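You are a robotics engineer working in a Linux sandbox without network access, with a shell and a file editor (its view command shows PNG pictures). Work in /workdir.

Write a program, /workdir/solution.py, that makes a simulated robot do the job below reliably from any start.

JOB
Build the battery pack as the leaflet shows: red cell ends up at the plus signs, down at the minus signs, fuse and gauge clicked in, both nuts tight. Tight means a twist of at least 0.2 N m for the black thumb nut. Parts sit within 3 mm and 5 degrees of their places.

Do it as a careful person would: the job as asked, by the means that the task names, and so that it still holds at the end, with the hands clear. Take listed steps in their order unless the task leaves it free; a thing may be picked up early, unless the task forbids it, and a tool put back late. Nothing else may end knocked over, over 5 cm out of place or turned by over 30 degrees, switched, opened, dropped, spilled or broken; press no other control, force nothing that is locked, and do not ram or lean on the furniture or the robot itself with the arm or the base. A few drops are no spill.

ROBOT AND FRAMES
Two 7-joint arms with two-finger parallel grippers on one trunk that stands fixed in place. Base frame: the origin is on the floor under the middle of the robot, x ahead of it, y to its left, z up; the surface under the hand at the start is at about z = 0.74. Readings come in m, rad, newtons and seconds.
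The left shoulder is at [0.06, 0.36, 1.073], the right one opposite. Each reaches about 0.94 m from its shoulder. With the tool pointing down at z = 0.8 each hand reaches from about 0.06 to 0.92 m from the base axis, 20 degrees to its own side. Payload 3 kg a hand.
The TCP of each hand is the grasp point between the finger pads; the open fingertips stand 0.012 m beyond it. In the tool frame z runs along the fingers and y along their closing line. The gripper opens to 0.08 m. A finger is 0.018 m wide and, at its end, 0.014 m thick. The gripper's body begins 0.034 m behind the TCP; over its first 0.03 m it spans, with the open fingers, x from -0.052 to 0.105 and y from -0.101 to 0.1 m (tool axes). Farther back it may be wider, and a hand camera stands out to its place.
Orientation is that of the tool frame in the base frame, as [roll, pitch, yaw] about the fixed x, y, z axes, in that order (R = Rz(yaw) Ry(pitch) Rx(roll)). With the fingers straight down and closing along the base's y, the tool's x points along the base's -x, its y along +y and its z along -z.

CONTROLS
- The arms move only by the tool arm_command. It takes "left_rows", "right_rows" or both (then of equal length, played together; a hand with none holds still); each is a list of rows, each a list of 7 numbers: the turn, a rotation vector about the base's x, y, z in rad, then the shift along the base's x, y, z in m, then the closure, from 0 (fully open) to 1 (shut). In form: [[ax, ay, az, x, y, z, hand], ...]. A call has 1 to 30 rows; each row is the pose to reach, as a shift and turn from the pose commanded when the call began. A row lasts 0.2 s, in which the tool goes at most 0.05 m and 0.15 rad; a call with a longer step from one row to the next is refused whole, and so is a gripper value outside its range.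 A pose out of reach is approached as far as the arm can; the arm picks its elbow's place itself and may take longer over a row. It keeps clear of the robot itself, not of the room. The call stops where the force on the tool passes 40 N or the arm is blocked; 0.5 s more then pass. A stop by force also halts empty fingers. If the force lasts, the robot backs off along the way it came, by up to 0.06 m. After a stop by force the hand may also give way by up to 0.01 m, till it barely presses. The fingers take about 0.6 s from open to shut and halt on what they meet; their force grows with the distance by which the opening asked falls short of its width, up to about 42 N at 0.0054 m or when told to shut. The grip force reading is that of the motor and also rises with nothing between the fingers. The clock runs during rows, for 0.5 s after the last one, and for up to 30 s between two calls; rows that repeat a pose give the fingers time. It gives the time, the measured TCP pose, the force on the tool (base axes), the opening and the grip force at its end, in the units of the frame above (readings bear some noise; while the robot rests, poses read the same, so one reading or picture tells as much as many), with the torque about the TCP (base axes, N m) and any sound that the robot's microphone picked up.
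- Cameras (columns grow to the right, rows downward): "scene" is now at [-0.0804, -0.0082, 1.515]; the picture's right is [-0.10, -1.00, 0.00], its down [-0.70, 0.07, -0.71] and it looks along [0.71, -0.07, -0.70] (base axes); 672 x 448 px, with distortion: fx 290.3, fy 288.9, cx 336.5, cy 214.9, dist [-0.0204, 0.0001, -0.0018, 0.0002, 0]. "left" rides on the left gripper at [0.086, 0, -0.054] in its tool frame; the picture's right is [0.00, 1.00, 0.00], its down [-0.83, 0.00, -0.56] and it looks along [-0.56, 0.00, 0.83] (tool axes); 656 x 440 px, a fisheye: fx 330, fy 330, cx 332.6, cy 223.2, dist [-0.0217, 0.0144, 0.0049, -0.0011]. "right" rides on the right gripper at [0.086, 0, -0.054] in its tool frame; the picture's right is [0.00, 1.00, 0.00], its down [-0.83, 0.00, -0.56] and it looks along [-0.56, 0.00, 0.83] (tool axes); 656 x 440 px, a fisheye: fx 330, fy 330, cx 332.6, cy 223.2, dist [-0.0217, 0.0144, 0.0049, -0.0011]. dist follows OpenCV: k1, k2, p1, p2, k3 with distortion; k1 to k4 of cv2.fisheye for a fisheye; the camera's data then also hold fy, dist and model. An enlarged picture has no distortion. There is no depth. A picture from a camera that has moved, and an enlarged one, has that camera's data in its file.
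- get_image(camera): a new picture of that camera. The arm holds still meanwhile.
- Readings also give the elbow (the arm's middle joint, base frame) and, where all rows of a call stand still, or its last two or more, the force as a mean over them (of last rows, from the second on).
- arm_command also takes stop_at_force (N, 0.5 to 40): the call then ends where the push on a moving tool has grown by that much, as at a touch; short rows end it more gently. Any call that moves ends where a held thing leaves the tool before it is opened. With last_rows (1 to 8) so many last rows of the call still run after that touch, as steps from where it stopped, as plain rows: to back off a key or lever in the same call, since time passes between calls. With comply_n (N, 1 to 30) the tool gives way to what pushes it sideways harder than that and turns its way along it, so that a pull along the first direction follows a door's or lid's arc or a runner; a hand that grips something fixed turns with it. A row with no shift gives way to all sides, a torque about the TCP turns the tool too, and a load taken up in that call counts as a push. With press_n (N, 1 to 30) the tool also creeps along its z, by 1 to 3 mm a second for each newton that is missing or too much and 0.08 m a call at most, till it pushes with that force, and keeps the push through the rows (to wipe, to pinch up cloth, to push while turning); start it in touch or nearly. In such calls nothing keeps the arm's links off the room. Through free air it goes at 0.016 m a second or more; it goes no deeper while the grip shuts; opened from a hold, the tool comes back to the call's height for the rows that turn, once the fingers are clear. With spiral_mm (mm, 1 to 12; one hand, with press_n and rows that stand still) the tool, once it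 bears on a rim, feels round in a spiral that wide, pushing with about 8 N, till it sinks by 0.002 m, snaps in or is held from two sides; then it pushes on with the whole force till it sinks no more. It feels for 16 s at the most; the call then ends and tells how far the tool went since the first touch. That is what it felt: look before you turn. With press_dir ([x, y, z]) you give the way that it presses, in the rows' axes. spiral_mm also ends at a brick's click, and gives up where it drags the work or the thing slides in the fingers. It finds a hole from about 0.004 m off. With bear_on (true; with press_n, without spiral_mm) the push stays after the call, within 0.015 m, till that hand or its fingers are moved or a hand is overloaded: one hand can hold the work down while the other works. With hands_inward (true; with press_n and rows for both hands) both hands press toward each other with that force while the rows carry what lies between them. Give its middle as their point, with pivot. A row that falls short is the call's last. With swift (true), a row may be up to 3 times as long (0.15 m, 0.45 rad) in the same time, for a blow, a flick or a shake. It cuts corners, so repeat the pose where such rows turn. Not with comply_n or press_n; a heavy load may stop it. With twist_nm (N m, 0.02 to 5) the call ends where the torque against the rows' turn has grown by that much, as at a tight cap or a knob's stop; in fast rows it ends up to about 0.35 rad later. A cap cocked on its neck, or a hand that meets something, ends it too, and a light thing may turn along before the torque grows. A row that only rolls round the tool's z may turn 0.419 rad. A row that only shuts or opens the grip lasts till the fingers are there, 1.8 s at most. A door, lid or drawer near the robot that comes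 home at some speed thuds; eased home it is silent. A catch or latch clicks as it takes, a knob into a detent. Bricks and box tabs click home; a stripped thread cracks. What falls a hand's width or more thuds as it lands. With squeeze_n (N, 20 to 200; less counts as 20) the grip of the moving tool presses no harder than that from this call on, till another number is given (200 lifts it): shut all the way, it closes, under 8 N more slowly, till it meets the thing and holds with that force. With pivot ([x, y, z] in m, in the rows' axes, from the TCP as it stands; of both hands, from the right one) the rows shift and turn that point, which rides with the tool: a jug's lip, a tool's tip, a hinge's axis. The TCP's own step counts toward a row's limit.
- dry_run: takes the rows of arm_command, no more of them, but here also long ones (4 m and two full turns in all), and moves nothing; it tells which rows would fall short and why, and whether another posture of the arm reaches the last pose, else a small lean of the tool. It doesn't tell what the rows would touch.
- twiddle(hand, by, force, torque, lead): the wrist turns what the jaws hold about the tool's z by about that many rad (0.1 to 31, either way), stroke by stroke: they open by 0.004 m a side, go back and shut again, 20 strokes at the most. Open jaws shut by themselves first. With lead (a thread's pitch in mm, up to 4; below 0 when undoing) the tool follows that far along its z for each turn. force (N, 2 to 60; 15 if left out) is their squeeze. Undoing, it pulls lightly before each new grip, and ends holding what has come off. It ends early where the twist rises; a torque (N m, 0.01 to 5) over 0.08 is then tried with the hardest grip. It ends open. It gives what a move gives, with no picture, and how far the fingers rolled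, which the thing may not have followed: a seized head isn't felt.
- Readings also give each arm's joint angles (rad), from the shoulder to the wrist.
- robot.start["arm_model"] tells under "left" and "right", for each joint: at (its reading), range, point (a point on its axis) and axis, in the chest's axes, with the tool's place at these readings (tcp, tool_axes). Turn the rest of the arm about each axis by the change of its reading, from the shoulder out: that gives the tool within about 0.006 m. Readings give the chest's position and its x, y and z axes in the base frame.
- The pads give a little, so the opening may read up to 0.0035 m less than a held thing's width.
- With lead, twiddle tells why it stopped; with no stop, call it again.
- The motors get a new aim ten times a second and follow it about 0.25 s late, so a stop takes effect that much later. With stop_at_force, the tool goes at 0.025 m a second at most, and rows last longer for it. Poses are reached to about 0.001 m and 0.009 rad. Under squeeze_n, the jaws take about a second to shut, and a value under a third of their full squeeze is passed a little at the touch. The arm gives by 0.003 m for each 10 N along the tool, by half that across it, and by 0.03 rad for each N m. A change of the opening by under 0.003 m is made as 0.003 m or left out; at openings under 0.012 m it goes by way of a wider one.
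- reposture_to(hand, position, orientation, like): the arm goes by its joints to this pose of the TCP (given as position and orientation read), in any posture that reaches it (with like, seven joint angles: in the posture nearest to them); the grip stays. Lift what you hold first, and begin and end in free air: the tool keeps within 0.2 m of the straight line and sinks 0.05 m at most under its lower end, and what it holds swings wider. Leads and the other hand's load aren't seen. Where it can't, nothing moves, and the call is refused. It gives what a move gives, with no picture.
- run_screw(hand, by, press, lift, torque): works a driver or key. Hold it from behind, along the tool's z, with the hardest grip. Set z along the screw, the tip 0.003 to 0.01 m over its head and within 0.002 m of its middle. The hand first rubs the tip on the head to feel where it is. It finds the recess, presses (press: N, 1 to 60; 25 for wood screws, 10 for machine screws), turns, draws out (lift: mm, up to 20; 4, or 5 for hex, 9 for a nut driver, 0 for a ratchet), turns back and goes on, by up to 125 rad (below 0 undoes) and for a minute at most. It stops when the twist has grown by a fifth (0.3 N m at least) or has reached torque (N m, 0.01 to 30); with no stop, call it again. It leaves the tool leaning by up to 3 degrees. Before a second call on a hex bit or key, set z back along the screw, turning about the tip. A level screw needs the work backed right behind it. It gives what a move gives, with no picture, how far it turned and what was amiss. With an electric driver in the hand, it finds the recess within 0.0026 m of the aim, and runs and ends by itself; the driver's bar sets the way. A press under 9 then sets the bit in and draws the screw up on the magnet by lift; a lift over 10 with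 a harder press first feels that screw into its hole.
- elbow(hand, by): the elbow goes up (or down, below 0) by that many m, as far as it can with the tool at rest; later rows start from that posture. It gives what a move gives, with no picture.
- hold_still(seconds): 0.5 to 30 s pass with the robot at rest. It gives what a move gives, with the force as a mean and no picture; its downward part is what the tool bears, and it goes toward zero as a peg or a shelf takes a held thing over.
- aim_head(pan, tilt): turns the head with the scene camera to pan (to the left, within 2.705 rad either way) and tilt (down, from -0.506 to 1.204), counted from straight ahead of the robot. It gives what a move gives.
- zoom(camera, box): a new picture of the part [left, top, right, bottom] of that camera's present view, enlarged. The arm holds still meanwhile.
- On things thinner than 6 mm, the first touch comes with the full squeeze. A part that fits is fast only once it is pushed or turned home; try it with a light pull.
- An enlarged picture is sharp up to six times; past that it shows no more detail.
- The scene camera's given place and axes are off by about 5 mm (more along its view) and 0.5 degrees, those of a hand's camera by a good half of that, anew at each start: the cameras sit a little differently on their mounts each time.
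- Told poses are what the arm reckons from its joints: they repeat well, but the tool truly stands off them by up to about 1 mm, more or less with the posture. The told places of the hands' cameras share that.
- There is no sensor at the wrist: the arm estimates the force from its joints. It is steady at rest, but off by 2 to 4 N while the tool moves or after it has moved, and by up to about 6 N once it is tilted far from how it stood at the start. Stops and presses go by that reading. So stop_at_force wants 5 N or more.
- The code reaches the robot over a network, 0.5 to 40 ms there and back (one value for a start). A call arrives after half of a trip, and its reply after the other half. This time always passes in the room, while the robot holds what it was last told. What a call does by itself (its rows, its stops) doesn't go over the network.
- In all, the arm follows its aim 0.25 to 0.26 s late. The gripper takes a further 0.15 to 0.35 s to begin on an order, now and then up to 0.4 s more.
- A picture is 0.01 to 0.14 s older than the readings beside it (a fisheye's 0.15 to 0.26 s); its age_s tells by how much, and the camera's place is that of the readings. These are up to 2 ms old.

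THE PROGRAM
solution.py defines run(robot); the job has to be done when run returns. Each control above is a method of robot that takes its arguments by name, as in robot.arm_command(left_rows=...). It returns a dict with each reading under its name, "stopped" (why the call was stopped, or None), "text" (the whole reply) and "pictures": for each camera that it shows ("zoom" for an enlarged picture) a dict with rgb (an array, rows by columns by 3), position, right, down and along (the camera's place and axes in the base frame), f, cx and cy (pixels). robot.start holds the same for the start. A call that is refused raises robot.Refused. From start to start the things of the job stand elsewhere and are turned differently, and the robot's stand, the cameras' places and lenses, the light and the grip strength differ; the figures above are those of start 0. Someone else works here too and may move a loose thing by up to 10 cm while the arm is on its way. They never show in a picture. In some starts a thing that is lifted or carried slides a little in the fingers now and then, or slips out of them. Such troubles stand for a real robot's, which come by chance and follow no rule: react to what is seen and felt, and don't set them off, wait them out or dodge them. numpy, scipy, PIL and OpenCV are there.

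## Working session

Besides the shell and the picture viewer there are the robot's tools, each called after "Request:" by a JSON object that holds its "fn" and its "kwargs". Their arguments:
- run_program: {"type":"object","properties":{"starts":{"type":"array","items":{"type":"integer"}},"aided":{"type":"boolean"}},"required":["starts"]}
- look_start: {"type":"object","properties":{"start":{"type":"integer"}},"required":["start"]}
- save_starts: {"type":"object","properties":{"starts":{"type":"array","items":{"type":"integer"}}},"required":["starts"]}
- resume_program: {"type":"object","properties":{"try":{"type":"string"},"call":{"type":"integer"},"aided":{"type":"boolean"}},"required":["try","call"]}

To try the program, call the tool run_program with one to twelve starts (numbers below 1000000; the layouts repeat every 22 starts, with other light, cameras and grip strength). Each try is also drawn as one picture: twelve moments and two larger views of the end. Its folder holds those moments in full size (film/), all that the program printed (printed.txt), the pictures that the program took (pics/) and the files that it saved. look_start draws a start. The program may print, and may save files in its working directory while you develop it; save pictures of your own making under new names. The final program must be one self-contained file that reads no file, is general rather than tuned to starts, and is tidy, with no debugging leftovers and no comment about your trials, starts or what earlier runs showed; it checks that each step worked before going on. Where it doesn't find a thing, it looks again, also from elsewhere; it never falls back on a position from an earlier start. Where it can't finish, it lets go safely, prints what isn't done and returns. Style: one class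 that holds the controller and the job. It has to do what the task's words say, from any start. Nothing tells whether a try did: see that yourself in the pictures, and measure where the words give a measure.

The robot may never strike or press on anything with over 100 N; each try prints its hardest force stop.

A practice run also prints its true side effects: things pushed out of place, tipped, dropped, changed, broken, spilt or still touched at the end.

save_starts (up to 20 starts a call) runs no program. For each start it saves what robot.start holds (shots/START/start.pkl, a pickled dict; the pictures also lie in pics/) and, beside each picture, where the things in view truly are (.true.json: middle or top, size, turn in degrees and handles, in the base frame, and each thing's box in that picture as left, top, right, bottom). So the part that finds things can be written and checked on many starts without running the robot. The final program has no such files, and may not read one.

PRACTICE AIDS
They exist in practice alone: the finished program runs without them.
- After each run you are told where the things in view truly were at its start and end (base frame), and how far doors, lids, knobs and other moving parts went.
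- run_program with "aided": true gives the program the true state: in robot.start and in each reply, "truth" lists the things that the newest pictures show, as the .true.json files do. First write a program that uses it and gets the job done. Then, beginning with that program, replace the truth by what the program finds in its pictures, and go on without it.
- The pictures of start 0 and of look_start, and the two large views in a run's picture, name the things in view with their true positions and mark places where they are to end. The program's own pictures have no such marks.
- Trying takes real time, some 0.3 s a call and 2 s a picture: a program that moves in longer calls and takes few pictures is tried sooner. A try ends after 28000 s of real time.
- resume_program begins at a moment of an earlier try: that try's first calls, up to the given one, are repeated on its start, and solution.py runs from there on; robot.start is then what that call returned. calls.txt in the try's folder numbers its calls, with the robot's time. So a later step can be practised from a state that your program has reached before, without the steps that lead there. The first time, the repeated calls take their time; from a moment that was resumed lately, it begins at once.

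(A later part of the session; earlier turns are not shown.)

```bash
cd /workdir && cat src/c_robot.py
```

```text
class PackBuilder:
    """Finds the kit with the hand cameras, plans grips round what stands in the way, and builds the pack."""

    SIDES = {"left": 1, "right": -1}
    OTHER = {"left": "right", "right": "left"}
    CORNER, CELLS = np.array([0.2, -0.95]), (1050, 1700)    # the relief's corner, and its cells of 1 mm

    def __init__(self, robot):
        self.robot, self.now = robot, robot.start
        self.models = make_models()
        self.kinds = make_kinds(self.models)
        self.finger = shape([(solid, ANY, None) for solid in FINGER])
        self.palm = shape([(solid, ANY, None) for solid in PALM[:1]], spacing=50)
        self.finger_skin = skin([solid * MM for solid in FINGER], 4.5 * MM)
        self.palm_skin = np.vstack([skin([solid * MM for solid in PALM[:4]], 10 * MM),
                                    skin([solid * MM for solid in PALM[4:]], 25 * MM),
                                    np.mgrid[-12:13:8, -84:85:8, -35:-34].reshape(3, -1).T * MM])
        for kind, facts in self.kinds.items():
            self.prepare(kind, facts)
        self.chest = pose(robot.start["chest position"])
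        self.arms = {hand: {name: np.array(value) for name, value in robot.start["arm_model"][hand].items()}
                     for hand in self.SIDES}
        self.offset = {hand: np.zeros(3) for hand in self.SIDES}
        self.aim = {hand: self.tool(hand) for hand in self.SIDES}
        self.closure = dict.fromkeys(self.SIDES, 0.0)
        self.lens = {hand: robot.start["pictures"][hand] for hand in self.SIDES}
        self.mount = {hand: inverse(self.tool(hand)) @ self.told_pose(self.lens[hand]) for hand in self.SIDES}
        self.skew = {hand: pose() for hand in self.SIDES}
        self.arrivals = dict.fromkeys(self.SIDES, 1)
        self.held = dict.fromkeys(self.SIDES)
        self.holder, self.scenery, self.parts, self.mat_colour = None, [], [], {}

    def sift(self, kind, grips, firm=0):
        """Keeps the grips in which the hand clears the part itself; all but the first few are weak ones."""
        frames, widths, costs = map(np.array, zip(*grips))
        points = carry(frames, self.palm_skin[self.palm_skin[:, 2] > -0.06])
        clear = (widths < 0.08 - PLAY) & np.all([(points @ planes[:, :3].T + planes[:, 3]).max(2).min(1) > 3 * MM
                                                 for planes in self.models[kind]["planes"][:2]], 0)
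        return dict(frames=frames[clear], widths=widths[clear], costs=costs[clear], weak=np.flatnonzero(clear) >= firm)

    def prepare(self, kind, facts):
        """Notes a part's grips and measures."""
        model = self.models[kind]
        facts["grips"] = self.sift(kind, facts["firm"] + facts.get("weak", []), len(facts["firm"]))
        facts.update({name: self.sift(kind, facts[name]) for name in ("rough", "touch") if name in facts})
        facts["spins"] = spun(np.arange(facts["turns"]) * 360 / facts["turns"])
        facts["skin"] = skin([corners[::1 + len(corners) // 24] for corners in model["corners"]], 10 * MM)
        facts["middle"] = (model["extent"].min(0) + model["extent"].max(0)) / 2
        facts["radius"] = np.linalg.norm(model["extent"] - facts["middle"], axis=1).max()

    # ------------------------------------------------------------ the robot

    def call(self, control, **arguments):
        """Uses one of the robot's controls, and keeps its newest readings."""
        reply = getattr(self.robot, control)(**arguments)
        if "left_position" in reply:
            self.now = reply
        return reply

    def tool(self, hand):
        """The measured pose of a tool."""
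        axes = Rotation.from_euler("xyz", self.now[hand + "_orientation"]).as_matrix()
        return pose(self.now[hand + "_position"] + self.offset[hand], axes)

    def opening(self, hand):
        return self.now[hand + "_width"]

    def force(self, hand):
        return np.array(self.now[hand + "_ft_force"])

    def shoulder(self, hand):
        return carry(self.chest, self.arms[hand]["point"][0])

    def joints(self, hand):
        return np.array(self.now[hand + "_joint angles"])

    def rows(self, hand, poses):
        """Tool poses as rows for arm_command."""
        start = self.aim[hand]
        return [[*map(float, turn_of(goal[:3, :3] @ start[:3, :3].T)), *map(float, goal[:3, 3] - start[:3, 3]),
                 self.closure[hand]] for goal in poses]

    def play(self, hand, poses, **options):
        """Takes the tool through these poses, one a row; returns why it was stopped, or None."""
        poses = list(poses)
        while poses:
            poses = self.straight(self.aim[hand], poses[0], 0.048)[:-1] + poses
            turned = np.linalg.norm(turn_of(np.array(poses[:30])[:, :3, :3] @ self.aim[hand][:3, :3].T), axis=1)
            count = max(1, np.argmax(np.append(turned > 2.8, True)))
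            reply = self.call("arm_command", **{hand + "_rows": self.rows(hand, poses[:count])}, **options)
            self.aim[hand], poses = poses[count - 1], poses[count:]
            miss = inverse(self.aim[hand]) @ self.tool(hand)
            give = (3 + np.linalg.norm(self.force(hand))) * MM
            if reply["stopped"] or "press_n" in options or np.linalg.norm(miss[:3, 3]) > give \
                    or np.linalg.norm(turn_of(miss)) > 0.04:
                self.aim[hand], self.arrivals[hand] = self.tool(hand), 0 if "press_n" in options else 2
            if reply["stopped"] and self.held[hand] and "left the tool" in reply["stopped"]:
                raise RuntimeError(f"the {self.held[hand][0]['kind']} slipped out of the fingers")
            if reply["stopped"]:
                return reply["stopped"]
        return None

    def settle(self, hand):
        """In free air the readings scatter about the commanded pose, so their mean tells where that is."""
        self.arrivals[hand] += 1
        miss = inverse(self.aim[hand]) @ self.tool(hand)
        share = 1 / self.arrivals[hand]
        self.aim[hand] = self.aim[hand] @ pose(share * miss[:3, 3], turn(share * turn_of(miss)))

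    def straight(self, start, goal, step=0.04):
        """The poses of a straight move."""
        shift, angle = goal[:3, 3] - start[:3, 3], turn_of(goal[:3, :3] @ start[:3, :3].T)
        count = int(max(np.linalg.norm(shift) / step, np.linalg.norm(angle) / 0.135)) + 1
        shares = np.arange(1, count + 1)[:, None] / count
        return list(pose(start[:3, 3] + shares * shift, turn(shares * angle) @ start[:3, :3]))

    def glide(self, hand, goal, step=0.04, rest=0, **options):
        """Moves a tool straight to a pose, and rests there for so many rows."""
        return self.play(hand, self.straight(self.aim[hand], goal, step) + [goal] * rest, **options)

    def set_jaws(self, hand, opening):
        self.closure[hand] = float(np.clip(1 - opening / 0.08, 0, 1))
        self.play(hand, [self.aim[hand]])

    @staticmethod
    def told_pose(picture):
        """The camera's pose as a picture tells it."""
        left, _, right = np.linalg.svd(np.array([picture["right"], picture["down"], picture["along"]]).T)
        return pose(picture["position"], left @ right)

    def eye(self, hand, tools):
        """The camera's true pose at each of these tool poses."""
        return tools @ self.mount[hand] @ self.skew[hand]

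    def snap(self, hand, point, radius):
        """An undistorted picture of what lies within radius of point."""
        lens, local = self.lens[hand], carry(inverse(self.eye(hand, self.tool(hand))), point)
        size = np.array(lens["rgb"].shape[1::-1], float)
        centre = [lens["cx"], lens["cy"]] + lens["f"] * unit(local[:2]) * np.arccos(unit(local)[2])
        half = np.clip(lens["f"] * np.arctan(radius / np.linalg.norm(local)), 45, size[1] / 2 - 1)
        centre = np.clip(centre, half, size - half)
        picture = self.call("zoom", camera=hand, box=[*map(float, centre - half), *map(float, centre + half)])
        return self.view_of(hand, picture["pictures"]["zoom"])

    def view_of(self, hand, picture):
        """A picture with its camera's true pose, and the parts of the hand that screen things in it."""
        told, tool = shifted(self.told_pose(picture), self.offset[hand]), self.tool(hand)
        fingers = [(self.finger, tool @ side @ pose(Y * self.opening(hand) / 2)) for side in spun([0, 180])]
        return dict(hand=hand, told=told, pose=told @ self.skew[hand], tool=tool, f=picture["f"],
                    centre=np.array([picture["cx"], picture["cy"]]), screens=fingers + [(self.palm, tool)],
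                    log=np.log(picture["rgb"].astype(np.float32) + 12))

    # ------------------------------------------------------------ reach and clearance

    def posture(self, hand, tools):
        """The arm at each of these tool poses with its elbow up: the places of the balls that stand for its wrist,
        how far it is from full stretch, and the wrist's bend (a sine), roll and twist (in degrees)."""
        along = tools[:, :3, 2]
        flange = tools[:, :3, 3] - 0.207 * along - self.shoulder(hand)
        offset = 0 * along
        for _ in range(4):
            wrist = flange - 0.088 * offset
            span, outward = np.linalg.norm(wrist, axis=1), unit(wrist * [1, 1, 0])
            pitch = (np.arccos(np.clip((span ** 2 + 0.0476) / (0.7856 * span), -1, 1))
                     - np.arcsin(wrist[:, 2] / span) + 0.2116)
            forearm = outward * np.cos(pitch)[:, None] - np.outer(np.sin(pitch), Z)
            normal, hinge = np.cross(Z, outward), np.cross(forearm, along)
            bend = (hinge * normal).sum(1)
            hinge = unit(hinge * np.sign(bend)[:, None] + 0.15 * normal)
            offset = unit(np.cross(along, hinge))
        wrist = flange - 0.088 * offset
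        inward = self.SIDES[hand] * np.cross(along, offset)
        balls = (self.shoulder(hand) + wrist)[:, None] + BALLS @ np.stack([inward, forearm], 1)
        roll = np.arccos(np.clip((hinge * normal).sum(1), -1, 1))
        twist = np.arctan2(-(offset * tools[:, :3, 1]).sum(1), -(offset * tools[:, :3, 0]).sum(1))
        twist = abs(wrapped(twist + self.SIDES[hand] * 45 * DEG))
        return balls, REACH - np.linalg.norm(wrist, axis=1), bend, roll / DEG, twist / DEG

    def headroom(self, relief, balls):
        """How high the wrist stands over the things below it."""
        return (balls[..., 2] - self.height(relief["ball"], balls)).min(-1)

    def strain(self, hand, tools, relief, margin=6 * MM):
        """How ill the arm takes each of these tool poses; infinite if it can't, or if the wrist would touch things."""
        balls, spare, bend, roll, twist = self.posture(hand, tools)
        room = self.headroom(relief, balls)
        cost = (np.maximum(0, (22 * MM - spare) / (16 * MM)) ** 2 + np.maximum(0, (30 * MM - room) / (15 * MM)) ** 2
                + np.minimum(0, (bend + 0.25) / 0.15) ** 2 + np.minimum(0, (bend - 0.15) * (25 + roll) / 18) ** 2
                + (roll / 85) ** 2 + (roll / 65) ** 8 + 0.3 * (twist / 150) ** 4 + ((twist + roll / 2) / 162) ** 20)
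        able = (spare > margin) & (room > margin) & (bend > -0.48) & (roll < 70) & (twist < 152)
        return np.where(able, cost, np.inf)

    def raise_relief(self, heights, model, place):
        """Raises the heights to the top of a model."""
        for corners in model["corners"]:
            corners = carry(place, corners)
            planes = np.unique(ConvexHull(corners).equations.round(5), axis=0)
            planes[:, 3] -= 0.5 * MM * np.linalg.norm(planes[:, :2], axis=1)
            low = np.clip((corners[:, :2].min(0) - self.CORNER) / MM - 1, 0, self.CELLS).astype(int)
            high = np.clip((corners[:, :2].max(0) - self.CORNER) / MM + 3, 0, self.CELLS).astype(int)
            x, y = (self.CORNER[k] + MM * np.arange(low[k], high[k]) for k in (0, 1))
            top, bottom = np.full((len(x), len(y)), np.inf), np.full((len(x), len(y)), -np.inf)
            for a, b, c, d in planes:
                level = -(a * x[:, None] + b * y + d) / (c if abs(c) > 1e-6 else 1e-6)
                top, bottom = (top, np.maximum(bottom, level)) if c < -1e-6 else (np.minimum(top, level), bottom)
            patch = heights[low[0]:high[0], low[1]:high[1]]
            patch[:] = np.maximum(patch, np.where(top >= bottom, np.minimum(top, corners[:, 2].max()), 0))

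    def relief(self, without=(), extra=()):
        """Maps of the height of all that stands on the table, widened by nothing, 1, 5 and 14 mm,
        and of the least height for the middle of one of the wrist's balls."""
        heights = self.ground.copy()
        for model, place in [self.item(part) for part in self.parts
                             if not any(part is other for other in without)] + list(extra):
            self.raise_relief(heights, model, place)
        maps = {reach: widened(heights, reach) for reach in (0, 1, 5, 14)}
        coarse = maps[14][2::5, 2::5]
        maps["ball"] = np.maximum(widened(coarse, 5) + BALL, widened(coarse, 9) + 0.7 * BALL).repeat(5, 0).repeat(5, 1)
        return maps

    def height(self, heights, points):
        """What a map of heights holds below these points."""
        index = np.clip((points[..., :2] - self.CORNER) / MM + 0.5, 0, np.subtract(self.CELLS, 1)).astype(int)
        return heights[index[..., 0], index[..., 1]]

    def gap(self, heights, frames, points):
        """For each frame, the least height of these points in it over a map."""
        world = carry(frames, points)
        return (world[..., 2] - self.height(heights, world)).min(-1)

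    def finger_points(self, openings):
        """Points on both fingers, in the tool's frame."""
        one = self.finger_skin + np.multiply.outer(openings, Y / 2)[..., None, :]
        return np.concatenate([one, one * [1, -1, 1]], -2)

    def crowding(self, relief, tools, openings):
        """How near the hand comes to things at each of these poses; infinite if it touches them."""
        cost = np.zeros(len(tools))
        for chunk in np.array_split(np.arange(len(tools)), len(tools) // 500 + 1):
            for palm, reach, least, price in ((False, 1, 0.2, np.inf), (True, 5, 2, np.inf), (False, 5, 0, 0.7),
                                              (True, 14, 6, 0.5)):
                chunk = chunk[np.isfinite(cost[chunk])]
                points = self.palm_skin if palm else self.finger_points(openings[chunk])
                cost[chunk[self.gap(relief[reach], tools[chunk], points) < least * MM]] += price
        return cost

    # ------------------------------------------------------------ moving through the room

    def chain(self, hand, joints):
        """The tool's pose at these joint angles, a point on each joint's axis, and those axes."""
        arm = self.arms[hand]
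        turns = turn(arm["axis"] * (joints - arm["at"])[:, None])
        links = pose(arm["point"] - np.einsum("kij,kj->ki", turns, arm["point"]), turns)
        frames = np.array(list(accumulate(links, np.matmul, initial=self.chest)))[1:]
        points, axes = (np.einsum("kij,kj->ki", frames[:, :3, :3], arm[name]) for name in ("point", "axis"))
        return frames[-1] @ pose(arm["tcp"], arm["tool_axes"].T), points + frames[:, :3, 3], axes

    def contortion(self, hand, joints):
        """How far the elbow has swung from its highest place, or the upper arm has rolled; 1 is too far to stay."""
        shoulder, elbow, wrist = self.chain(hand, joints)[1][[0, 3, 4]]
        level = unit(np.cross(Z, wrist - shoulder))
        swivel = np.arctan2((elbow - shoulder) @ level, (elbow - shoulder) @ np.cross(unit(wrist - shoulder), level))
        return max(abs(swivel) / (20 * DEG), abs(joints[2]) / 0.6)

    def rehearse(self, hand, poses, relief):
        """How ill the arm would follow these poses, turning its joints as little as it can, as it does.

        Up to 1 is well, and from 2 on it must not be tried."""
        joints, (lowest, highest), ill = self.joints(hand), self.arms[hand]["range"].T, 0.0
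        for goal in poses:
            for _ in range(12):
                tool, points, axes = self.chain(hand, joints)
                miss = np.append((goal - tool)[:3, 3], turn_of(goal @ inverse(tool)))
                if np.linalg.norm(miss) < MM:
                    break
                slopes = np.hstack([np.cross(axes, tool[:3, 3] - points), axes])
                joints = np.clip(joints + slopes @ np.linalg.solve(slopes.T @ slopes + 1e-4 * np.eye(6), miss),
                                 lowest, highest)
            room = self.headroom(relief, points[4] - self.SIDES[hand] * BALLS @ axes[[5, 4]])
            spare, play = REACH - np.linalg.norm(points[4] - points[0]), np.minimum(joints - lowest, highest - joints)
            ill = max(ill, np.linalg.norm(miss) / (3 * MM), 2 - room / (15 * MM), 2.3 - spare / (5 * MM),
                      1.4 - play.min() / 0.25, self.contortion(hand, joints) / 1.4, abs(joints[4]) / 1.7)
            if ill >= 2:
                break
        return ill

    def route(self, hand, goal, relief, opening):
        """Poses that lead up, over all that is in the way and down to the goal; None if none do."""
        start, points = self.aim[hand], np.vstack([self.finger_points(opening), self.palm_skin])
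        if self.held[hand]:
            part, grip = self.held[hand]
            points = np.vstack([points, carry(inverse(grip), self.kinds[part["kind"]]["skin"])])
        swings, yaws = zip(*map(swing_and_yaw, (start, goal)))
        middles = [np.arctan2(*(end[:3, 3] - self.shoulder(hand))[1::-1]) - self.SIDES[hand] * 45 * DEG
                   for end in (start, goal)]
        yaws = [middle + wrapped(yaw - middle) for yaw, middle in zip(yaws, middles)]
        share = np.linspace(0, 1, 61)
        bump = np.minimum(1, 4 * np.minimum(share, 1 - share))
        near = np.linalg.norm(goal[:2, 3] - start[:2, 3]) < 0.05 and abs(yaws[1] - yaws[0]) < 0.5
        options = []
        for sway, pull, righting in product((0, 0.3, -0.3), (0, 0.05, -0.06, 0.12), (0, 0.5, 1)):
            places = start[:3, 3] + np.outer(share, goal[:3, 3] - start[:3, 3])
            inward = bump[:, None] * unit((self.shoulder(hand) - places) * [1, 0.5, 0])
            swing = (swings[0] + np.outer(share, swings[1] - swings[0])) * (1 - righting * bump)[:, None]
            places, swing = places + pull * inward, swing + sway * inward
            path = pose(places, attitude(swing, yaws[0] + share * (yaws[1] - yaws[0])))
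            lift = np.maximum(10 * MM - self.gap(relief[14], path, points),
                              35 * MM - self.headroom(relief, self.posture(hand, path)[0]))
            if not near:
                lift = np.maximum(lift, MAT_TOP + 0.075 - carry(path, points)[..., 2].min(1))
            path[:, 2, 3] = self.envelope(share, places[:, 2] + np.maximum(lift, 0))
            if path[:, 2, 3].max() < max(start[2, 3], goal[2, 3], 0.97) + 0.03:
                up = self.straight(start, path[0]) + [path[0]] if path[0, 2, 3] > start[2, 3] + MM else []
                down = [path[-1]] + self.straight(path[-1], goal) if path[-1, 2, 3] > goal[2, 3] + MM else []
                poses = up + self.paced(path) + down
                ill = self.rehearse(hand, poses, relief)
                if ill <= 1:
                    return poses
                options += [(ill + 0.3 * abs(sway) + abs(pull) + 0.05 * righting, poses)] * int(ill < 2)
        return min(options, key=lambda option: option[0])[1] if options else None

    @staticmethod
    def paced(path):
        """The poses along a path that lie one row apart."""
        steps = np.hstack([np.diff(path[:, :3, 3], axis=0), turn_of(path[1:] @ np.linalg.inv(path[:-1]))])
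        rows = np.linalg.norm(steps.reshape(-1, 2, 3), axis=2) / (0.042, 0.13)
        length = np.append(0, np.cumsum(rows.max(1) + 1e-6))
        marks = np.interp(np.linspace(0, length[-1], int(length[-1]) + 2)[1:], length, np.arange(len(path)))
        index = np.minimum(marks.astype(int), len(steps) - 1)
        return [nudged(path[k], (mark - k) * steps[k]) for k, mark in zip(index, marks)]

    @staticmethod
    def envelope(share, heights):
        """The lowest arch that lies over all the heights."""
        hull = ConvexHull(np.stack([np.append(share, [0, 1]), np.append(heights, [0, 0])], 1))
        index = np.sort(hull.vertices[hull.vertices < len(share)])
        return np.interp(share, share[index], heights[index])

    def home(self, hand):
        """The pose at which a hand is out of the way."""
        limit = -1 if self.holder is None else round(self.holder[1, 3] - WALL + 0.15, 1)
        return pose((0.42, max(limit, 0.42 * self.SIDES[hand]), 1.03), DOWN)

    def follow(self, hand, poses):
        """Goes along a route, and raises the elbow if it has strayed sideways."""
        stop = self.play(hand, poses + poses[-1:] * 2)
        if stop:
            self.rise(hand, 0.04)
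            raise RuntimeError(f"the {hand} hand was stopped on its way: {stop}")
        if self.contortion(hand, self.joints(hand)) > 0.8:
            self.call("elbow", hand=hand, by=0.1)
            self.aim[hand], self.arrivals[hand] = self.tool(hand), 1
        if np.any(self.aim[hand] != poses[-1]):
            self.glide(hand, poses[-1], rest=2)

    def surroundings(self, hand):
        """The relief of all but what this hand holds."""
        return self.relief([self.held[hand][0]] if self.held[hand] else [])

    def retire(self, hand):
        """Takes a hand out of the way, by its joints if there is no other route, and unwinds its arm there."""
        home = self.home(hand)
        if np.linalg.norm(self.aim[hand] - home) > 0.05:
            poses = self.route(hand, home, self.surroundings(hand), self.opening(hand))
            if poses:
                self.follow(hand, poses)
            else:
                self.rise(hand, max(0, home[2, 3] - self.aim[hand][2, 3]))
        if np.linalg.norm(self.aim[hand] - home) > 0.05 or self.contortion(hand, self.joints(hand)) > 1:
            self.call("reposture_to", hand=hand, position=list(home[:3, 3] - self.offset[hand]),
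                      orientation=[np.pi, 0, np.pi], like=[0, -0.5, 0, 2.7, 0, 1, 0])
            self.aim[hand], self.arrivals[hand] = self.tool(hand), 1

    def approach(self, hand, goal, opening=None):
        """Moves a hand, and what it holds, to a pose in free air; the other hand gets out of the way first.

        Returns whether it has got there."""
        self.retire(self.OTHER[hand])
        relief, widest = self.surroundings(hand), max(self.opening(hand), opening or 0)
        poses = self.route(hand, goal, relief, widest)
        if poses is None:
            self.retire(hand)
            poses = self.route(hand, goal, relief, widest)
        if poses is None:
            return False
        if opening is not None:
            self.closure[hand] = float(np.clip(1 - opening / 0.08, 0, 1))
        self.follow(hand, poses)
        self.settle(hand)
        return np.linalg.norm(self.tool(hand)[:3, 3] - goal[:3, 3]) < 12 * MM

    def travel(self, hand, goal, opening=None):
        """Like approach, for a pose that has to be reached."""
        if not self.approach(hand, goal, opening):
            raise RuntimeError(f"there is no way for the {hand} hand")

    def viewpoints(self, hand, point, distance, relief, flattest=32):
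        """Tool poses from which the hand's camera looks at a point, with their costs."""
        yaw, pitch = (grid.ravel() for grid in np.meshgrid(np.arange(-180, 180, 15) * DEG,
                                                           np.arange(-24, flattest + 1, 8) * DEG))
        tools = pose(axes=turn(np.outer(yaw, Z)) @ turn(np.outer(-pitch, Y)) @ DOWN)
        eyes = self.eye(hand, tools)
        tools = shifted(tools, point - distance * unit(eyes[:, :3, 2] - 0.12 * eyes[:, :3, 1]) - eyes[:, :3, 3])
        cost = self.strain(hand, tools, relief, 10 * MM)
        points = np.vstack([self.finger_points(0.08), self.palm_skin])
        lowest = carry(tools, points)[..., 2].min(1)
        cost[(self.gap(relief[14], tools, points) < 15 * MM) | (lowest < MAT_TOP + 0.075)] = np.inf
        turned = np.linalg.norm(turn_of(tools[:, :3, :3] @ self.aim[hand][:3, :3].T), axis=1)
        return tools, cost + 0.15 * turned

    def look_from(self, hand, point, radius, distance, sight):
        """A picture of a point, seen as nearly along sight as the arm and the things round it allow; None if the
        arm can't get there."""
        relief = self.relief()
        tools, cost = self.viewpoints(hand, point, distance, relief)
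        sights = unit(point - self.eye(hand, tools)[:, :3, 3])
        rays = point - np.linspace(radius, distance, 25)[:, None, None] * sights
        cost += 6 * np.linalg.norm(sights - unit(np.array(sight)), axis=1)
        cost += sum(2 * (self.height(relief[reach], rays) > rays[..., 2]).any(0) for reach in (0, 5, 14))
        for index in np.argsort(cost)[:3]:
            if np.isfinite(cost[index]) and self.approach(hand, tools[index], 0.08):
                return self.snap(hand, point, radius)
        return None
```

```bash
cd /workdir && cat src/d_vision.py src/e_survey.py
```

```text
    # ------------------------------------------------------------ fitting models to pictures

    @staticmethod
    def pixels(view, points):
        local = carry(inverse(view["pose"]), points)
        return local[..., :2] / np.maximum(local[..., 2:], 1e-3) * view["f"] + view["centre"]

    @staticmethod
    def crossings(planes, eye, points):
        """Where the rays from the eye (0) through the points (1) enter and leave a convex solid."""
        slope = (points - eye) @ planes[:, :3].T
        reach = -(planes[:, :3] @ eye + planes[:, 3] + 0.06 * MM) / np.where(abs(slope) < 1e-12, 1e-12, slope)
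        return (np.where(slope <= -1e-12, reach, -np.inf).max(1),
                np.where(slope > -1e-12, reach, np.inf).min(1))

    def outline(self, model, place, view, others=(), least=0.0):
        """The model's edge samples that the view shows, with their pixels, normals and colour mixes.

        Details narrower than least, or than a few pixels, are left out."""
        eye = carry(inverse(place), view["pose"][:3, 3])
        scale = view["f"] / np.linalg.norm(eye)
        sight = unit(eye - model["point"])
        one, two = (sight * model["face1"]).sum(1), (sight * model["face2"]).sum(1)
        on_rim = (one * two <= 0) & (model["rim"] >= 0)
        mix = np.where(on_rim, model["rim"], np.where(np.minimum(one, two) > 0.2, model["crease"], -1))
        index = np.flatnonzero((mix >= 0) & (model["girth"] > max(least, 3 / scale)))
        points, mix, shown = model["point"][index], mix[index], np.ones(len(index), bool)
        for planes in model["planes"]:
            enter, leave = self.crossings(planes, eye, points)
            shown &= (enter >= leave) | (enter >= 1) | (leave <= 0)
            mix[(enter < leave) & (enter >= 1) & on_rim[index]] = ANY
        world, own = carry(place, points), shown.copy()
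        for other, where in [*others, *view["screens"]]:
            back = inverse(where)
            for planes in other["planes"]:
                enter, leave = self.crossings(planes, carry(back, view["pose"][:3, 3]), carry(back, world))
                shown &= (enter >= leave) | (enter >= 0.99) | (leave <= 0)
        pixel = self.pixels(view, world)
        along = self.pixels(view, carry(place, points + MM * model["tangent"][index])) - pixel
        outward = self.pixels(view, carry(place, points + 0.1 * MM * unit(model["out"][index]))) - pixel
        normal = unit(along[:, ::-1] * [1, -1])
        normal *= np.sign((normal * outward).sum(1))[:, None]
        shown &= ((pixel > 3) & (pixel < np.array(view["log"].shape[1::-1]) - 4)).all(1)
        weight = model["weight"][index] * np.minimum(1, np.linalg.norm(along, axis=1) / (scale * MM)) ** 2
        return dict(point=points[shown], pixel=pixel[shown], normal=normal[shown], mix=mix[shown],
                    weight=weight[shown], scale=scale, seen=weight[shown].sum() / (weight[own].sum() + 1e-9))

    @staticmethod
    def seek_edges(view, line, reach):
        """Adds to each sample the three best edges within reach pixels along its normal."""
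        steps = np.arange(-int(reach) - 3, int(reach) + 4)
        along = line["normal"][:, ::-1] * [1, -1]
        profile = 0
        for aside in (-1.5, 0, 1.5):
            at = ((line["pixel"] + aside * along)[:, None] + steps[:, None] * line["normal"][:, None])
            at = at.astype(np.float32)
            profile = profile + cv2.remap(view["log"], at[..., 0], at[..., 1], cv2.INTER_LINEAR,
                                          borderMode=cv2.BORDER_REPLICATE) / 3
        fall = -ndimage.gaussian_filter1d(profile, 1.0, axis=1, order=1, mode="nearest")
        plain = np.linalg.norm(ndimage.gaussian_filter1d(np.exp(profile), 1.0, axis=1, order=1, mode="nearest"),
                               axis=2)
        strength = np.where((line["mix"] == ANY)[:, None], 0.6 * np.linalg.norm(fall, axis=2),
                            np.einsum("nsc,nc->ns", fall, MIXES[line["mix"]]))
        peak = np.zeros_like(strength)
        peak[:, 2:-2] = np.where((strength >= ndimage.maximum_filter1d(strength, 3, axis=1))
                                 & (strength > 0.02), strength, 0)[:, 2:-2]
        rows = np.arange(len(peak))[:, None]
        best = np.argsort(-peak, axis=1)[:, :3]
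        value = peak[rows, best]
        best = np.clip(best, 2, len(steps) - 3)
        best += np.argmax([plain[rows, best + k] for k in (-1, 0, 1)], axis=0) - 1
        before, here, after = (plain[rows, best + k] for k in (-1, 0, 1))
        offset = np.clip(0.5 * (after - before) / np.maximum(2 * here - before - after, 1e-6), -1, 1)
        line["found"] = np.where(value > 0.25 * value[:, :1], steps[best] + offset, np.inf)
        line["trust"] = np.minimum(1, value / 0.06)

    def adjust(self, scene, spread, reaches, start=None):
        """Finds the numbers for which the (model, place, view, others) of scene(numbers) match their pictures.

        spread tells how far each number may be from zero, reaches how far edges are sought in each round.
        Returns the numbers and the share of the expected edges that was found."""
        numbers = np.zeros(len(spread)) if start is None else np.array(start, float)
        share = 0.0
        for reach in reaches:
            lines = [self.outline(*sight, least=0.7 * reach) for sight in scene(numbers)]
            used = [k for k, line in enumerate(lines) if len(line["point"]) > 3]
            if not used:
                return numbers, 0.0
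            for k, sight in enumerate(scene(numbers)):
                if k in used:
                    self.seek_edges(sight[2], lines[k], max(2.5, max(reach, 0.35 * MM) * lines[k]["scale"]))
            found, trust, weight = (np.concatenate([lines[k][name] for k in used])
                                    for name in ("found", "trust", "weight"))
            scale = np.concatenate([np.full(len(lines[k]["point"]), lines[k]["scale"]) for k in used])

            def offsets(values):
                sights = scene(values)
                return np.concatenate([((self.pixels(sights[k][2], carry(sights[k][1], lines[k]["point"]))
                                         - lines[k]["pixel"]) * lines[k]["normal"]).sum(1) for k in used])

            origin = numbers
            slopes = np.stack([offsets(origin + 1e-5 * axis) / 1e-5 for axis in np.eye(len(spread))], 1)
            rows = np.arange(len(found))
            for tightness in (1.2, 1.0, 0.8, 0.6, 0.5):
                limit = np.maximum(1.6, tightness * reach * scale)
                misses = np.clip(found - (slopes @ (numbers - origin))[:, None], -1e3, 1e3)
                votes = trust * np.maximum(0, 1 - (misses / limit[:, None]) ** 2) ** 2
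                choice = votes.argmax(1)
                miss, vote = misses[rows, choice], votes[rows, choice]
                weighted = slopes.T * (vote * weight / (0.6 * limit) ** 2)
                numbers = numbers + np.linalg.solve(weighted @ slopes + np.diag(1 / np.square(spread)),
                                                    weighted @ miss - numbers / np.square(spread))
            votes = trust * np.maximum(0, 1 - (misses / np.maximum(limit, 0.35 * MM * scale)[:, None]) ** 2) ** 2
            share = votes.max(1) @ weight / weight.sum()
        return numbers, share

    def fit(self, model, place, views, others=(), spread=(8, 8, 2, 3, 3, 10), reach=3, about=None, finest=0.3):
        """Refines a model's place from pictures; spread is in mm and degrees, reach in mm.

        Returns the place with the share of the model's edges that was found."""
        reaches = [r * MM for r in (6, 4, 3, 2, 1.4, 1, 0.6, 0.4, 0.3) if finest <= r <= reach]
        change, share = self.adjust(
            lambda values: [(model, nudged(place, values, about), view, others) for view in views],
            spreads(spread), reaches)
        return nudged(place, change, about), share

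    def search(self, model, rest, view, spots, yaws, blur, others=()):
        """Scores a model at each spot by the picture's edges; returns the scores and the best place at each."""
        scale = view["f"] / np.linalg.norm(spots.mean(0) - view["pose"][:3, 3])
        sigma = max(0.8, blur * scale)
        smooth = cv2.GaussianBlur(view["log"], (0, 0), sigma)
        slopes = np.stack([cv2.Sobel(smooth, cv2.CV_32F, *axis) for axis in ((1, 0), (0, 1))], 2) * sigma / 8
        size = np.array(smooth.shape[1::-1])
        scores, places = np.zeros(len(spots)), pose(spots)
        tiles = np.unique((spots[:, :2] - spots[:, :2].min(0)) // 0.07, axis=0, return_inverse=True)[1].ravel()
        for tile in range(tiles.max() + 1):
            index = np.flatnonzero(tiles == tile)
            middle = spots[index].mean(0)
            for turned in spun(yaws) @ rest:
                line = self.outline(model, shifted(turned, middle), view, others, 2 * blur)
                if line["weight"].sum() < 6:
                    continue
                total = np.cumsum(line["weight"])
                some = np.searchsorted(total, np.linspace(0, total[-1], 91)[:-1] + 1e-6)
                pixel = self.pixels(view, spots[index, None] + carry(turned, line["point"][some]))
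                column, row = np.clip(pixel + 0.5, 0, size - 1).astype(int).transpose(2, 0, 1)
                fall = -np.einsum("snkc,nk->snc", slopes[row, column], line["normal"][some])
                strength = np.where(line["mix"][some] == ANY, 0.4 * np.linalg.norm(fall, axis=2),
                                    np.einsum("snc,nc->sn", fall, MIXES[line["mix"][some]]))
                score = np.tanh(strength / 0.12).mean(1)
                better = score > scores[index]
                scores[index[better]] = score[better]
                places[index[better], :3, :3] = turned[:3, :3]
        return scores, places

    # ------------------------------------------------------------ finding the kit

    def spot(self, x, y, z=0.0):
        """A frame at this place, given in mm in the holder's frame."""
        return self.holder @ pose(np.multiply((x, y, z), MM))

    def lay_out(self):
        """Sets the things that stay in place by the holder's place, and maps their heights."""
        self.scenery = [(self.models["rails"], self.holder), (self.models["stand"], self.spot(*FUSE_STAND))]
        self.scenery += [(self.models["foam"], self.spot(*at)) for at in FOAMS]
        self.floor = np.full(self.CELLS, self.holder[2, 3] - 8 * MM, np.float32)
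        self.raise_relief(self.floor, self.models["mat"], self.holder)
        self.ground = self.floor.copy()
        self.ground[:, :max(0, int((self.holder[1, 3] - WALL - self.CORNER[1]) / MM))] = 2
        for model, place in self.scenery + [self.leaflet]:
            self.raise_relief(self.ground, model, place)

    def the(self, kind):
        """The one part of this kind."""
        for part in self.parts:
            if part["kind"] == kind:
                return part
        raise RuntimeError(f"the {kind} is lost")

    def item(self, part):
        """A part as (model, place)."""
        return self.models[part["kind"]], part["place"]

    def sight_holder(self, view, x, y, reach):
        """Where a picture shows the holder, within reach of (x, y), and how well that matches."""
        model = self.models["holder"]
        grid = np.mgrid[x - reach:x + reach:0.003, y - reach:y + reach:0.003, MAT_TOP:1].reshape(3, -1).T
        scores, places = self.search(model, pose(), view, grid, [-90], 2 * MM)
        place, _ = self.fit(model, places[scores.argmax()], [view], spread=(8, 8, 8, 1, 1, 2), reach=6)
        return self.fit(model, place, [view], spread=(4, 4, 4, 1, 1, 1), reach=4)

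    def find_holder(self):
        """Looks for the holder from high above, from one place after another."""
        self.ground = np.full(self.CELLS, MAT_TOP + 0.12, np.float32)
        for hand, x, y in (("right", 0.75, -0.05), ("left", 0.75, 0.15), ("right", 0.75, -0.3), ("right", 0.55, 0)):
            self.travel(hand, pose((x - 0.19, y, 1.05), DOWN), 0.08)
            place, share = self.sight_holder(self.snap(hand, np.array([x, y, MAT_TOP]), 0.3), x, y, 0.21)
            if share > 0.55:
                self.holder, self.parts = place, [dict(kind="holder", place=place, built=True, failed=[])]
                self.leaflet = (shape([(np.vstack([oblong(600, 200, 0, (0, 250)), oblong(600, 150, 320, (0, 275))]),
                                        ANY, None)], spacing=50), shifted(place, -8 * MM * Z))
                return self.lay_out()
        raise RuntimeError("the holder was not found")

    def calibrate(self, hand):
        """Finds how the hand's camera truly sits, from pictures of the holder all round.

        The right arm's readings fix the holder's place; the left arm's are made to agree with them there."""
        centre, seen = pose(0.05 * Z), []
        for sight in [(1, 0, -0.8), (0.3, 1, -1), (0, 0, -1), (0.3, -1, -1)][::-self.SIDES[hand]]:
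            view = self.look_from(hand, self.spot(0, 0, 45)[:3, 3], 0.1, 0.24, sight)
            place, share = self.sight_holder(view, *self.holder[:2, 3], 0.04) if view else (None, 0)
            if share > 0.5:
                seen.append((view["told"], inverse(view["pose"]) @ place @ centre))
        if len(seen) < 2:
            raise RuntimeError(f"the {hand} camera does not show the holder")
        square = shifted(spun(-90), (*self.holder[:2, 3], MAT_TOP))

        def misses(values):
            back, skew = inverse(nudged(square, values[:6]) @ centre), nudged(pose(), values[6:])
            errors = [back @ told @ skew @ found for told, found in seen]
            errors = [np.append(error[:3, 3] / (0.3 * MM), turn_of(error) / (0.1 * DEG)) for error in errors]
            return np.append(errors, values / spreads((10, 10, 0.5, 0.05, 0.05, 0.1, 2.5, 2.5, 2.5, 0.3, 0.3, 0.3)))

        values = least_squares(misses, np.zeros(12), loss="soft_l1", f_scale=2, x_scale=MM).x
        place, self.skew[hand] = nudged(square, values[:6]), nudged(pose(), values[6:])
        if hand == "right":
            self.holder = self.the("holder")["place"] = place
            self.lay_out()
        self.offset[hand] = (self.holder - place)[:3, 3]
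        self.aim[hand] = shifted(self.aim[hand], self.offset[hand])

    def find_leaflet(self, views):
        """Finds the card that stands behind the mat, so that the hands can keep off it."""
        model, best = self.models["leaflet"], 0.5
        spots = carry(self.holder, np.mgrid[-150:150:4, 140:260:4, -6:-5].reshape(3, -1).T * MM)
        for view in views:
            scores, places = self.search(model, spun(-90), view, spots, np.arange(-14, 15, 2), 3 * MM)
            place, share = self.fit(model, places[scores.argmax()], views, spread=(8, 8, 1, 1, 1, 3), reach=6)
            if share > best:
                best, self.leaflet = share, (model, place)
        self.lay_out()

    def colour_at(self, view, points):
        """The log(R, G, B) that a picture shows at these points; not a number outside it."""
< truncated lines 246-269 >
... for part in self.parts if part is not but]
        return [item for item in items if np.linalg.norm(item[1][:2, 3] - point[:2]) < reach]

    def field(self, view, step):
        """A grid of points on the mat and the table below a camera."""
        eye = view["pose"][:3, 3]
        grid = np.mgrid[eye[0] - 0.4:eye[0] + 0.4:step, eye[1] - 0.4:eye[1] + 0.4:step, 0:1].reshape(3, -1).T
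        grid[:, 2] = self.height(self.floor, grid)
        on_table = carry(inverse(self.holder), grid)[:, 1] > -0.23
        return grid[on_table & (self.height(self.ground, grid) < MAT_TOP + 0.03)]

    def guesses(self, kind, view, but=None, rests=()):
        """Places at which a picture may show a part of this kind, resting as usual or in these ways."""
        model, facts, guesses = self.models[kind], self.kinds[kind], []
        known = [self.item(part) for part in self.parts if part is not but]
        colour = facts["colours"][0]
        fixed = [self.leaflet] + self.scenery * (kind != "cell")
        mask = self.tinted(view, colour) * (1 - self.footprint(view, view["screens"] + known + fixed))
        step = 4 * MM if facts["radius"] > 0.05 else 2 * MM
        eye, grid = view["pose"][:3, 3], self.field(view, step)
        for rest in list(rests) or facts["rests"]:
            if kind == "cell":
                guesses += [self.spot(*at, 32.5) @ rest for at in FOAMS]
            extent = carry(rest, model["extent"])
            spots, width = grid - extent[:, 2].min() * Z, np.ptp(extent, axis=0)[:2].min()
            dense = cv2.blur(mask, (int(width * view["f"] / (eye[2] - MAT_TOP)) + 1,) * 2)
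            pixel = self.pixels(view, spots + carry(rest, facts["middle"])[2] * Z)
            spots = spots[ndimage.map_coordinates(dense, pixel.T[::-1], order=0) > colour[2]]
            if not len(spots):
                continue
            arc = 360 / facts["turns"] if abs(rest[2, 2]) > 0.5 else 360
            yaws = [0] if arc < 20 else np.arange(0, arc, min(12, 1.5 * step / facts["radius"] / DEG))
            scores, places = self.search(model, rest, view, spots, yaws, 0.6 * step, known)
            for _ in range(facts["count"] + 2):
                if scores.max() < 0.25:
                    break
                place = places[scores.argmax()]
                guesses.append(place)
                if kind in LOPSIDED:
                    guesses.append(place @ spun(180))
                scores[np.linalg.norm(spots - place[:3, 3], axis=1) < 0.6 * width] = 0
        return [guess for guess in guesses
                if abs(self.pixels(view, guess[:3, 3]) / mask.shape[::-1] - 0.5).max() < 0.55]

    def stain(self, kind, view, but=None):
        """The pixels of a part's colour that no known thing of a like colour accounts for."""
        facts = self.kinds[kind]
        alike = [(model, place) for model, place in self.around(view["pose"][:3, 3], but, 0.6) + [self.leaflet]
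                 if any(model is self.models[name] for name in facts["like"])]
        known = cv2.dilate(self.footprint(view, view["screens"] + alike), np.ones((7, 7)))
        return self.tinted(view, facts["colours"][0]) * (1 - known)

    def blot(self, kind, view):
        """The place over which a picture shows most of a part's stain; None if there is too little."""
        facts, spots = self.kinds[kind], self.field(view, 3 * MM)
        spots[:, 2] = self.height(self.relief()[5], spots) + 0.008
        width = girth(self.models[kind]["extent"] / MM) * view["f"] / (view["pose"][2, 3] - MAT_TOP)
        dense = cv2.blur(self.stain(kind, view), (int(width) + 1,) * 2)
        shares = ndimage.map_coordinates(dense, self.pixels(view, spots).T[::-1], order=0)
        scores = (shares + 2 * spots[:, 2]) * (shares > 0.4) * (spots[:, 2] < MAT_TOP + 0.15)
        return pose(spots[scores.argmax()] - facts["middle"]) if scores.any() else None

    def tumbles(self, kind, point, views, but=None):
        """Places near a point at which these pictures may show a part that has fallen and lies any way round."""
        facts, heights, random = self.kinds[kind], self.relief([but])[0], np.random.default_rng(0)
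        points = facts["skin"][random.permutation(len(facts["skin"]))[:60]] - facts["middle"]
        stains = []
        for view in views:
            pixel = view["f"] * MM / np.linalg.norm(point - view["pose"][:3, 3])
            stain = self.stain(kind, view, but)
            stains.append(sum(cv2.GaussianBlur(stain, (0, 0), blur * pixel) for blur in (1.5, 5)) / 2)
        reach = facts["radius"] + 0.02
        places = pose(point + random.uniform(-reach, reach, (6000, 3)), Rotation.random(6000, random).as_matrix())
        places[::2, :3, :3] = (spun(random.uniform(0, 360, 3000)) @ FACES[random.integers(6, size=3000)])[:, :3, :3]
        for scatter in (1, 0.6, 0.4, 0.25, 0.15, 0.1):
            places[:, 2, 3] -= self.gap(heights, places, points) * np.where(scatter > 0.5, 1, 0.5)
            world = carry(places, 0.85 * points)
            scores = np.mean([ndimage.map_coordinates(stain, self.pixels(view, world).T[::-1], order=0)
                              for stain, view in zip(stains, views)], (0, 1)) - 2 * places[:, 2, 3]
            best = places[np.argsort(-scores)[:60]]
            places = np.repeat(best, 30, 0)
            places = pose(places[:, :3, 3] + random.normal(0, scatter * reach / 5, (1800, 3)),
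                          turn(random.normal(0, scatter * 0.3, (1800, 3))) @ places[:, :3, :3])
            places[::30] = best
        halves = [pose(), *pose(axes=turn(np.pi * np.eye(3)))]
        return [place @ half @ pose(-facts["middle"]) for place in best[[0, 20]] for half in halves]

    def settled(self, kind, place):
        """The place of a part that seems to lie flat on the mat or the table, set exactly so."""
        facts, corners = self.kinds[kind], self.models[kind]["extent"]
        floor = self.height(self.ground, carry(place, facts["skin"])).max()
        if kind == "cell" and abs(place[2, 2]) < 0.99:
            place = place @ spun(np.arctan2(place[2, 1], place[2, 0]) / DEG)
        up = np.round(place[2, :3])
        level = nudged(place, np.append(0 * X, np.cross(place[:3, :3] @ unit(up), Z)), pose(self.middle(kind, place)))
        level = shifted(level, (floor - carry(level, corners)[:, 2].min()) * Z)
        return level if abs(carry(level, corners) - carry(place, corners))[:, 2].max() < 2.5 * MM else place

    def examine(self, kind, place, views, but=None, reach=4, coloured=True, freely=False):
        """Fits a part that is at rest to the pictures; returns its place and how well it matches."""
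        model, facts = self.models[kind], self.kinds[kind]
        others = self.around(place[:3, 3], but)
        rise, tilt = (3, 6) if freely or facts["radius"] > 0.05 or len(views) > 1 else (0.05, 0.05)
        yaw = 0.01 if kind == "cell" and abs(place[2, 2]) > 0.9 else 8
        place, share = self.fit(model, place, views, others, (6, 6, rise, tilt, tilt, yaw), reach,
                                finest=0.6 if kind == "nut" else 0.3)
        top = carry(place, model["extent"])[:, 2].max()
        taller = [(other, where) for other, where in others if carry(where, other["extent"])[:, 2].max() > top]
        inside = [self.footprint(view, [(model, place)]) * (1 - self.footprint(view, taller + view["screens"]))
                  for view in views]
        fill = min(sum((self.tinted(view, colour) * mask).sum() for view, mask in zip(views, inside)) / colour[2]
                   for colour in facts["colours"]) / (1 + sum(mask.sum() for mask in inside))
        seen = max(self.outline(model, place, view, others)["seen"] for view in views)
        if seen < 0.3 or kind == "cell" and not self.right_way_round(place, views[0]):
            return place, 0.0
        return place, share * min(1, fill if coloured else 1) * min(1, 0.5 + 0.7 * seen)

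    def right_way_round(self, place, view):
        """Whether the end of a cell that faces the camera is red just if it should be."""
        end = np.sign(carry(inverse(place), view["pose"][:3, 3])[2])
        colours = self.colour_at(view, carry(place, circle(11.4, 32.2 * end) * MM))
        return abs(place[2, 2]) < 0.9 or (np.median(colours @ MIXES[RED]) > 0.25) == (end > 0)

    def plausible(self, kind, place, but=None):
        """Whether a part could lie at this place: borne by something, unlike those printed on the leaflet,
        and not inside another thing."""
        points = carry(place, np.vstack([self.kinds[kind]["skin"], self.kinds[kind]["middle"]]))
        gaps = [self.gap(self.floor, pose(), points)]
        for model, where in self.around(place[:3, 3], but):
            local = carry(inverse(where), points)
            gaps.append(min((local @ planes[:, :3].T + planes[:, 3]).max(1).min() for planes in model["planes"]))
            if gaps[-1] < -3 * MM and model is not self.models["foam"]:
                return False
        return min(gaps) < 8 * MM and all(np.linalg.norm((part["place"] - place)[:3, 3]) > 0.015
                                          for part in self.parts if part["kind"] == kind and part is not but)

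    def missing(self):
        """The kinds of which not all parts have been found."""
        return [kind for kind, facts in self.kinds.items()
                if sum(part["kind"] == kind for part in self.parts) < facts["count"]]

    def middle(self, kind, place):
        return carry(place, self.kinds[kind]["middle"])

    def look(self, point, radius, distance, sight):
        """A picture of a point by the hand on its side, or else by the other."""
        for hand in sorted(self.SIDES, key=lambda hand: -self.SIDES[hand] * point[1]):
            view = None if self.held[hand] else self.look_from(hand, point, radius, distance, sight)
            if view:
                return view
        return None

    def study(self, kind, place, but=None):
        """Looks closely from two sides; returns how the part lies there and how well that matches."""
        facts, middle = self.kinds[kind], self.middle(kind, place)
        views = [self.look(middle, facts["radius"] + 0.02, 0.2, (0.45, side, -1)) for side in (0.55, -0.55)]
        views = [view for view in views if view]
        if not views:
            return place, 0.0
        guesses = [place] + [guess for view in views for guess in self.guesses(kind, view, but)]
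        guesses = [guess for guess in guesses if self.plausible(kind, guess, but)]
        best = max([(place, 0.0)] + [self.examine(kind, guess, views, but) for guess in guesses],
                   key=lambda finding: finding[1])
        if best[1] < 0.55:
            guesses = [guess for view in views if kind in SOCKETS for guess in self.guesses(kind, view, but, FACES)]
            fallen = [self.examine(kind, guess, views, but) for guess in guesses]
            fallen += [self.examine(kind, guess, views, but, 6) for guess in self.tumbles(kind, middle, views, but)]
            best = max([best] + [(where, 0.9 * match) for where, match in fallen], key=lambda finding: finding[1])
        for change in np.random.default_rng(0).normal(0, spreads((2, 2, 2, 8, 8, 8)), (20, 6)):
            if 0.2 < best[1] < 0.65:
                guess = nudged(best[0], change, pose(self.middle(kind, best[0])))
                best = max(best, self.examine(kind, guess, views, but), key=lambda finding: finding[1])
        if kind == "gauge":
            body = best[0] @ pose(6.5 * MM * Z)
            guesses = [nudged(best[0], np.append(0 * X, X * roll * DEG), body) @ half
                       for roll in (0, 90, 180, 270) for half in spun([0, 180])]
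            best = max([best] + [self.examine(kind, guess, views, but, 2) for guess in guesses],
                       key=lambda finding: finding[1])
        return best

    def scan(self, views):
        """Adds the missing parts that these pictures show; small and doubtful ones get a closer look."""
        findings = {kind: [] for kind in self.missing()}
        for kind, found in findings.items():
            for view in sorted(views, key=lambda view: -self.tinted(view, self.kinds[kind]["colours"][0]).sum()):
                if kind in self.missing():
                    reach = 6 if self.kinds[kind]["radius"] > 0.05 else 3
                    found += [self.examine(kind, guess, [view], reach=reach) for guess in self.guesses(kind, view)]
                    found.sort(key=lambda finding: -finding[1])
                    self.admit(kind, found, 0.8)
            self.admit(kind, found, 0.57)
        for kind, found in findings.items():
            tried = []
            for place, match in found:
                middle = self.middle(kind, place)
                if match > 0.2 and len(tried) < 3 and kind in self.missing() and self.plausible(kind, place) \
                        and all(np.linalg.norm(middle - other) > 0.02 for other in tried):
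                    tried.append(middle)
                    self.admit(kind, [self.study(kind, place)], 0.45, studied=True)

    def admit(self, kind, findings, least, studied=False):
        """Takes the findings (place, match) that match better than least for parts; plugs only once studied."""
        for place, match in findings if studied or kind not in ("fuse", "gauge") else []:
            if match > least and kind in self.missing() and self.plausible(kind, place):
                self.parts.append(dict(kind=kind, place=self.settled(kind, place), built=False, failed=[]))

    def survey(self):
        """Finds the holder, calibrates both hand cameras on it, and finds the leaflet and all loose parts."""
        self.find_holder()
        views = []
        for hand, columns in (("right", (120, 380)), ("left", (-100, -310))):
            self.calibrate(hand)
            for column, y in ((0, 80), (1, 80), (1, -95), (0, -95)):
                views.append(self.look_from(hand, self.spot(columns[column], y, 10)[:3, 3], 0.18, 0.32, (0.3, 0, -1)))
        self.find_leaflet([view for view in views[::4] if view])
        self.scan([view for view in views if view])
        self.seek(self.holder[:3, 3])

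    def seek(self, point):
        """Looks for what is missing from ever other places, beginning over this point."""
        stations = [self.spot(x, y)[:3, 3] for x in range(-420, 500, 180) for y in (110, -30, -170)]
        stations.sort(key=lambda station: np.linalg.norm(station - point))
        looks = [(point, (0.3, side, -1)) for side in (0, 0.6, -0.6)]
        for point, sight in looks + [(station, (0.1, side, -1)) for side in (0, 0.5) for station in stations]:
            view = self.missing() and self.look(point, 0.15, 0.28, sight)
            if view:
                self.scan([view])
                for kind in self.missing():
                    place = self.blot(kind, view)
                    if place is not None:
                        self.admit(kind, [self.study(kind, place)], 0.45, studied=True)
```

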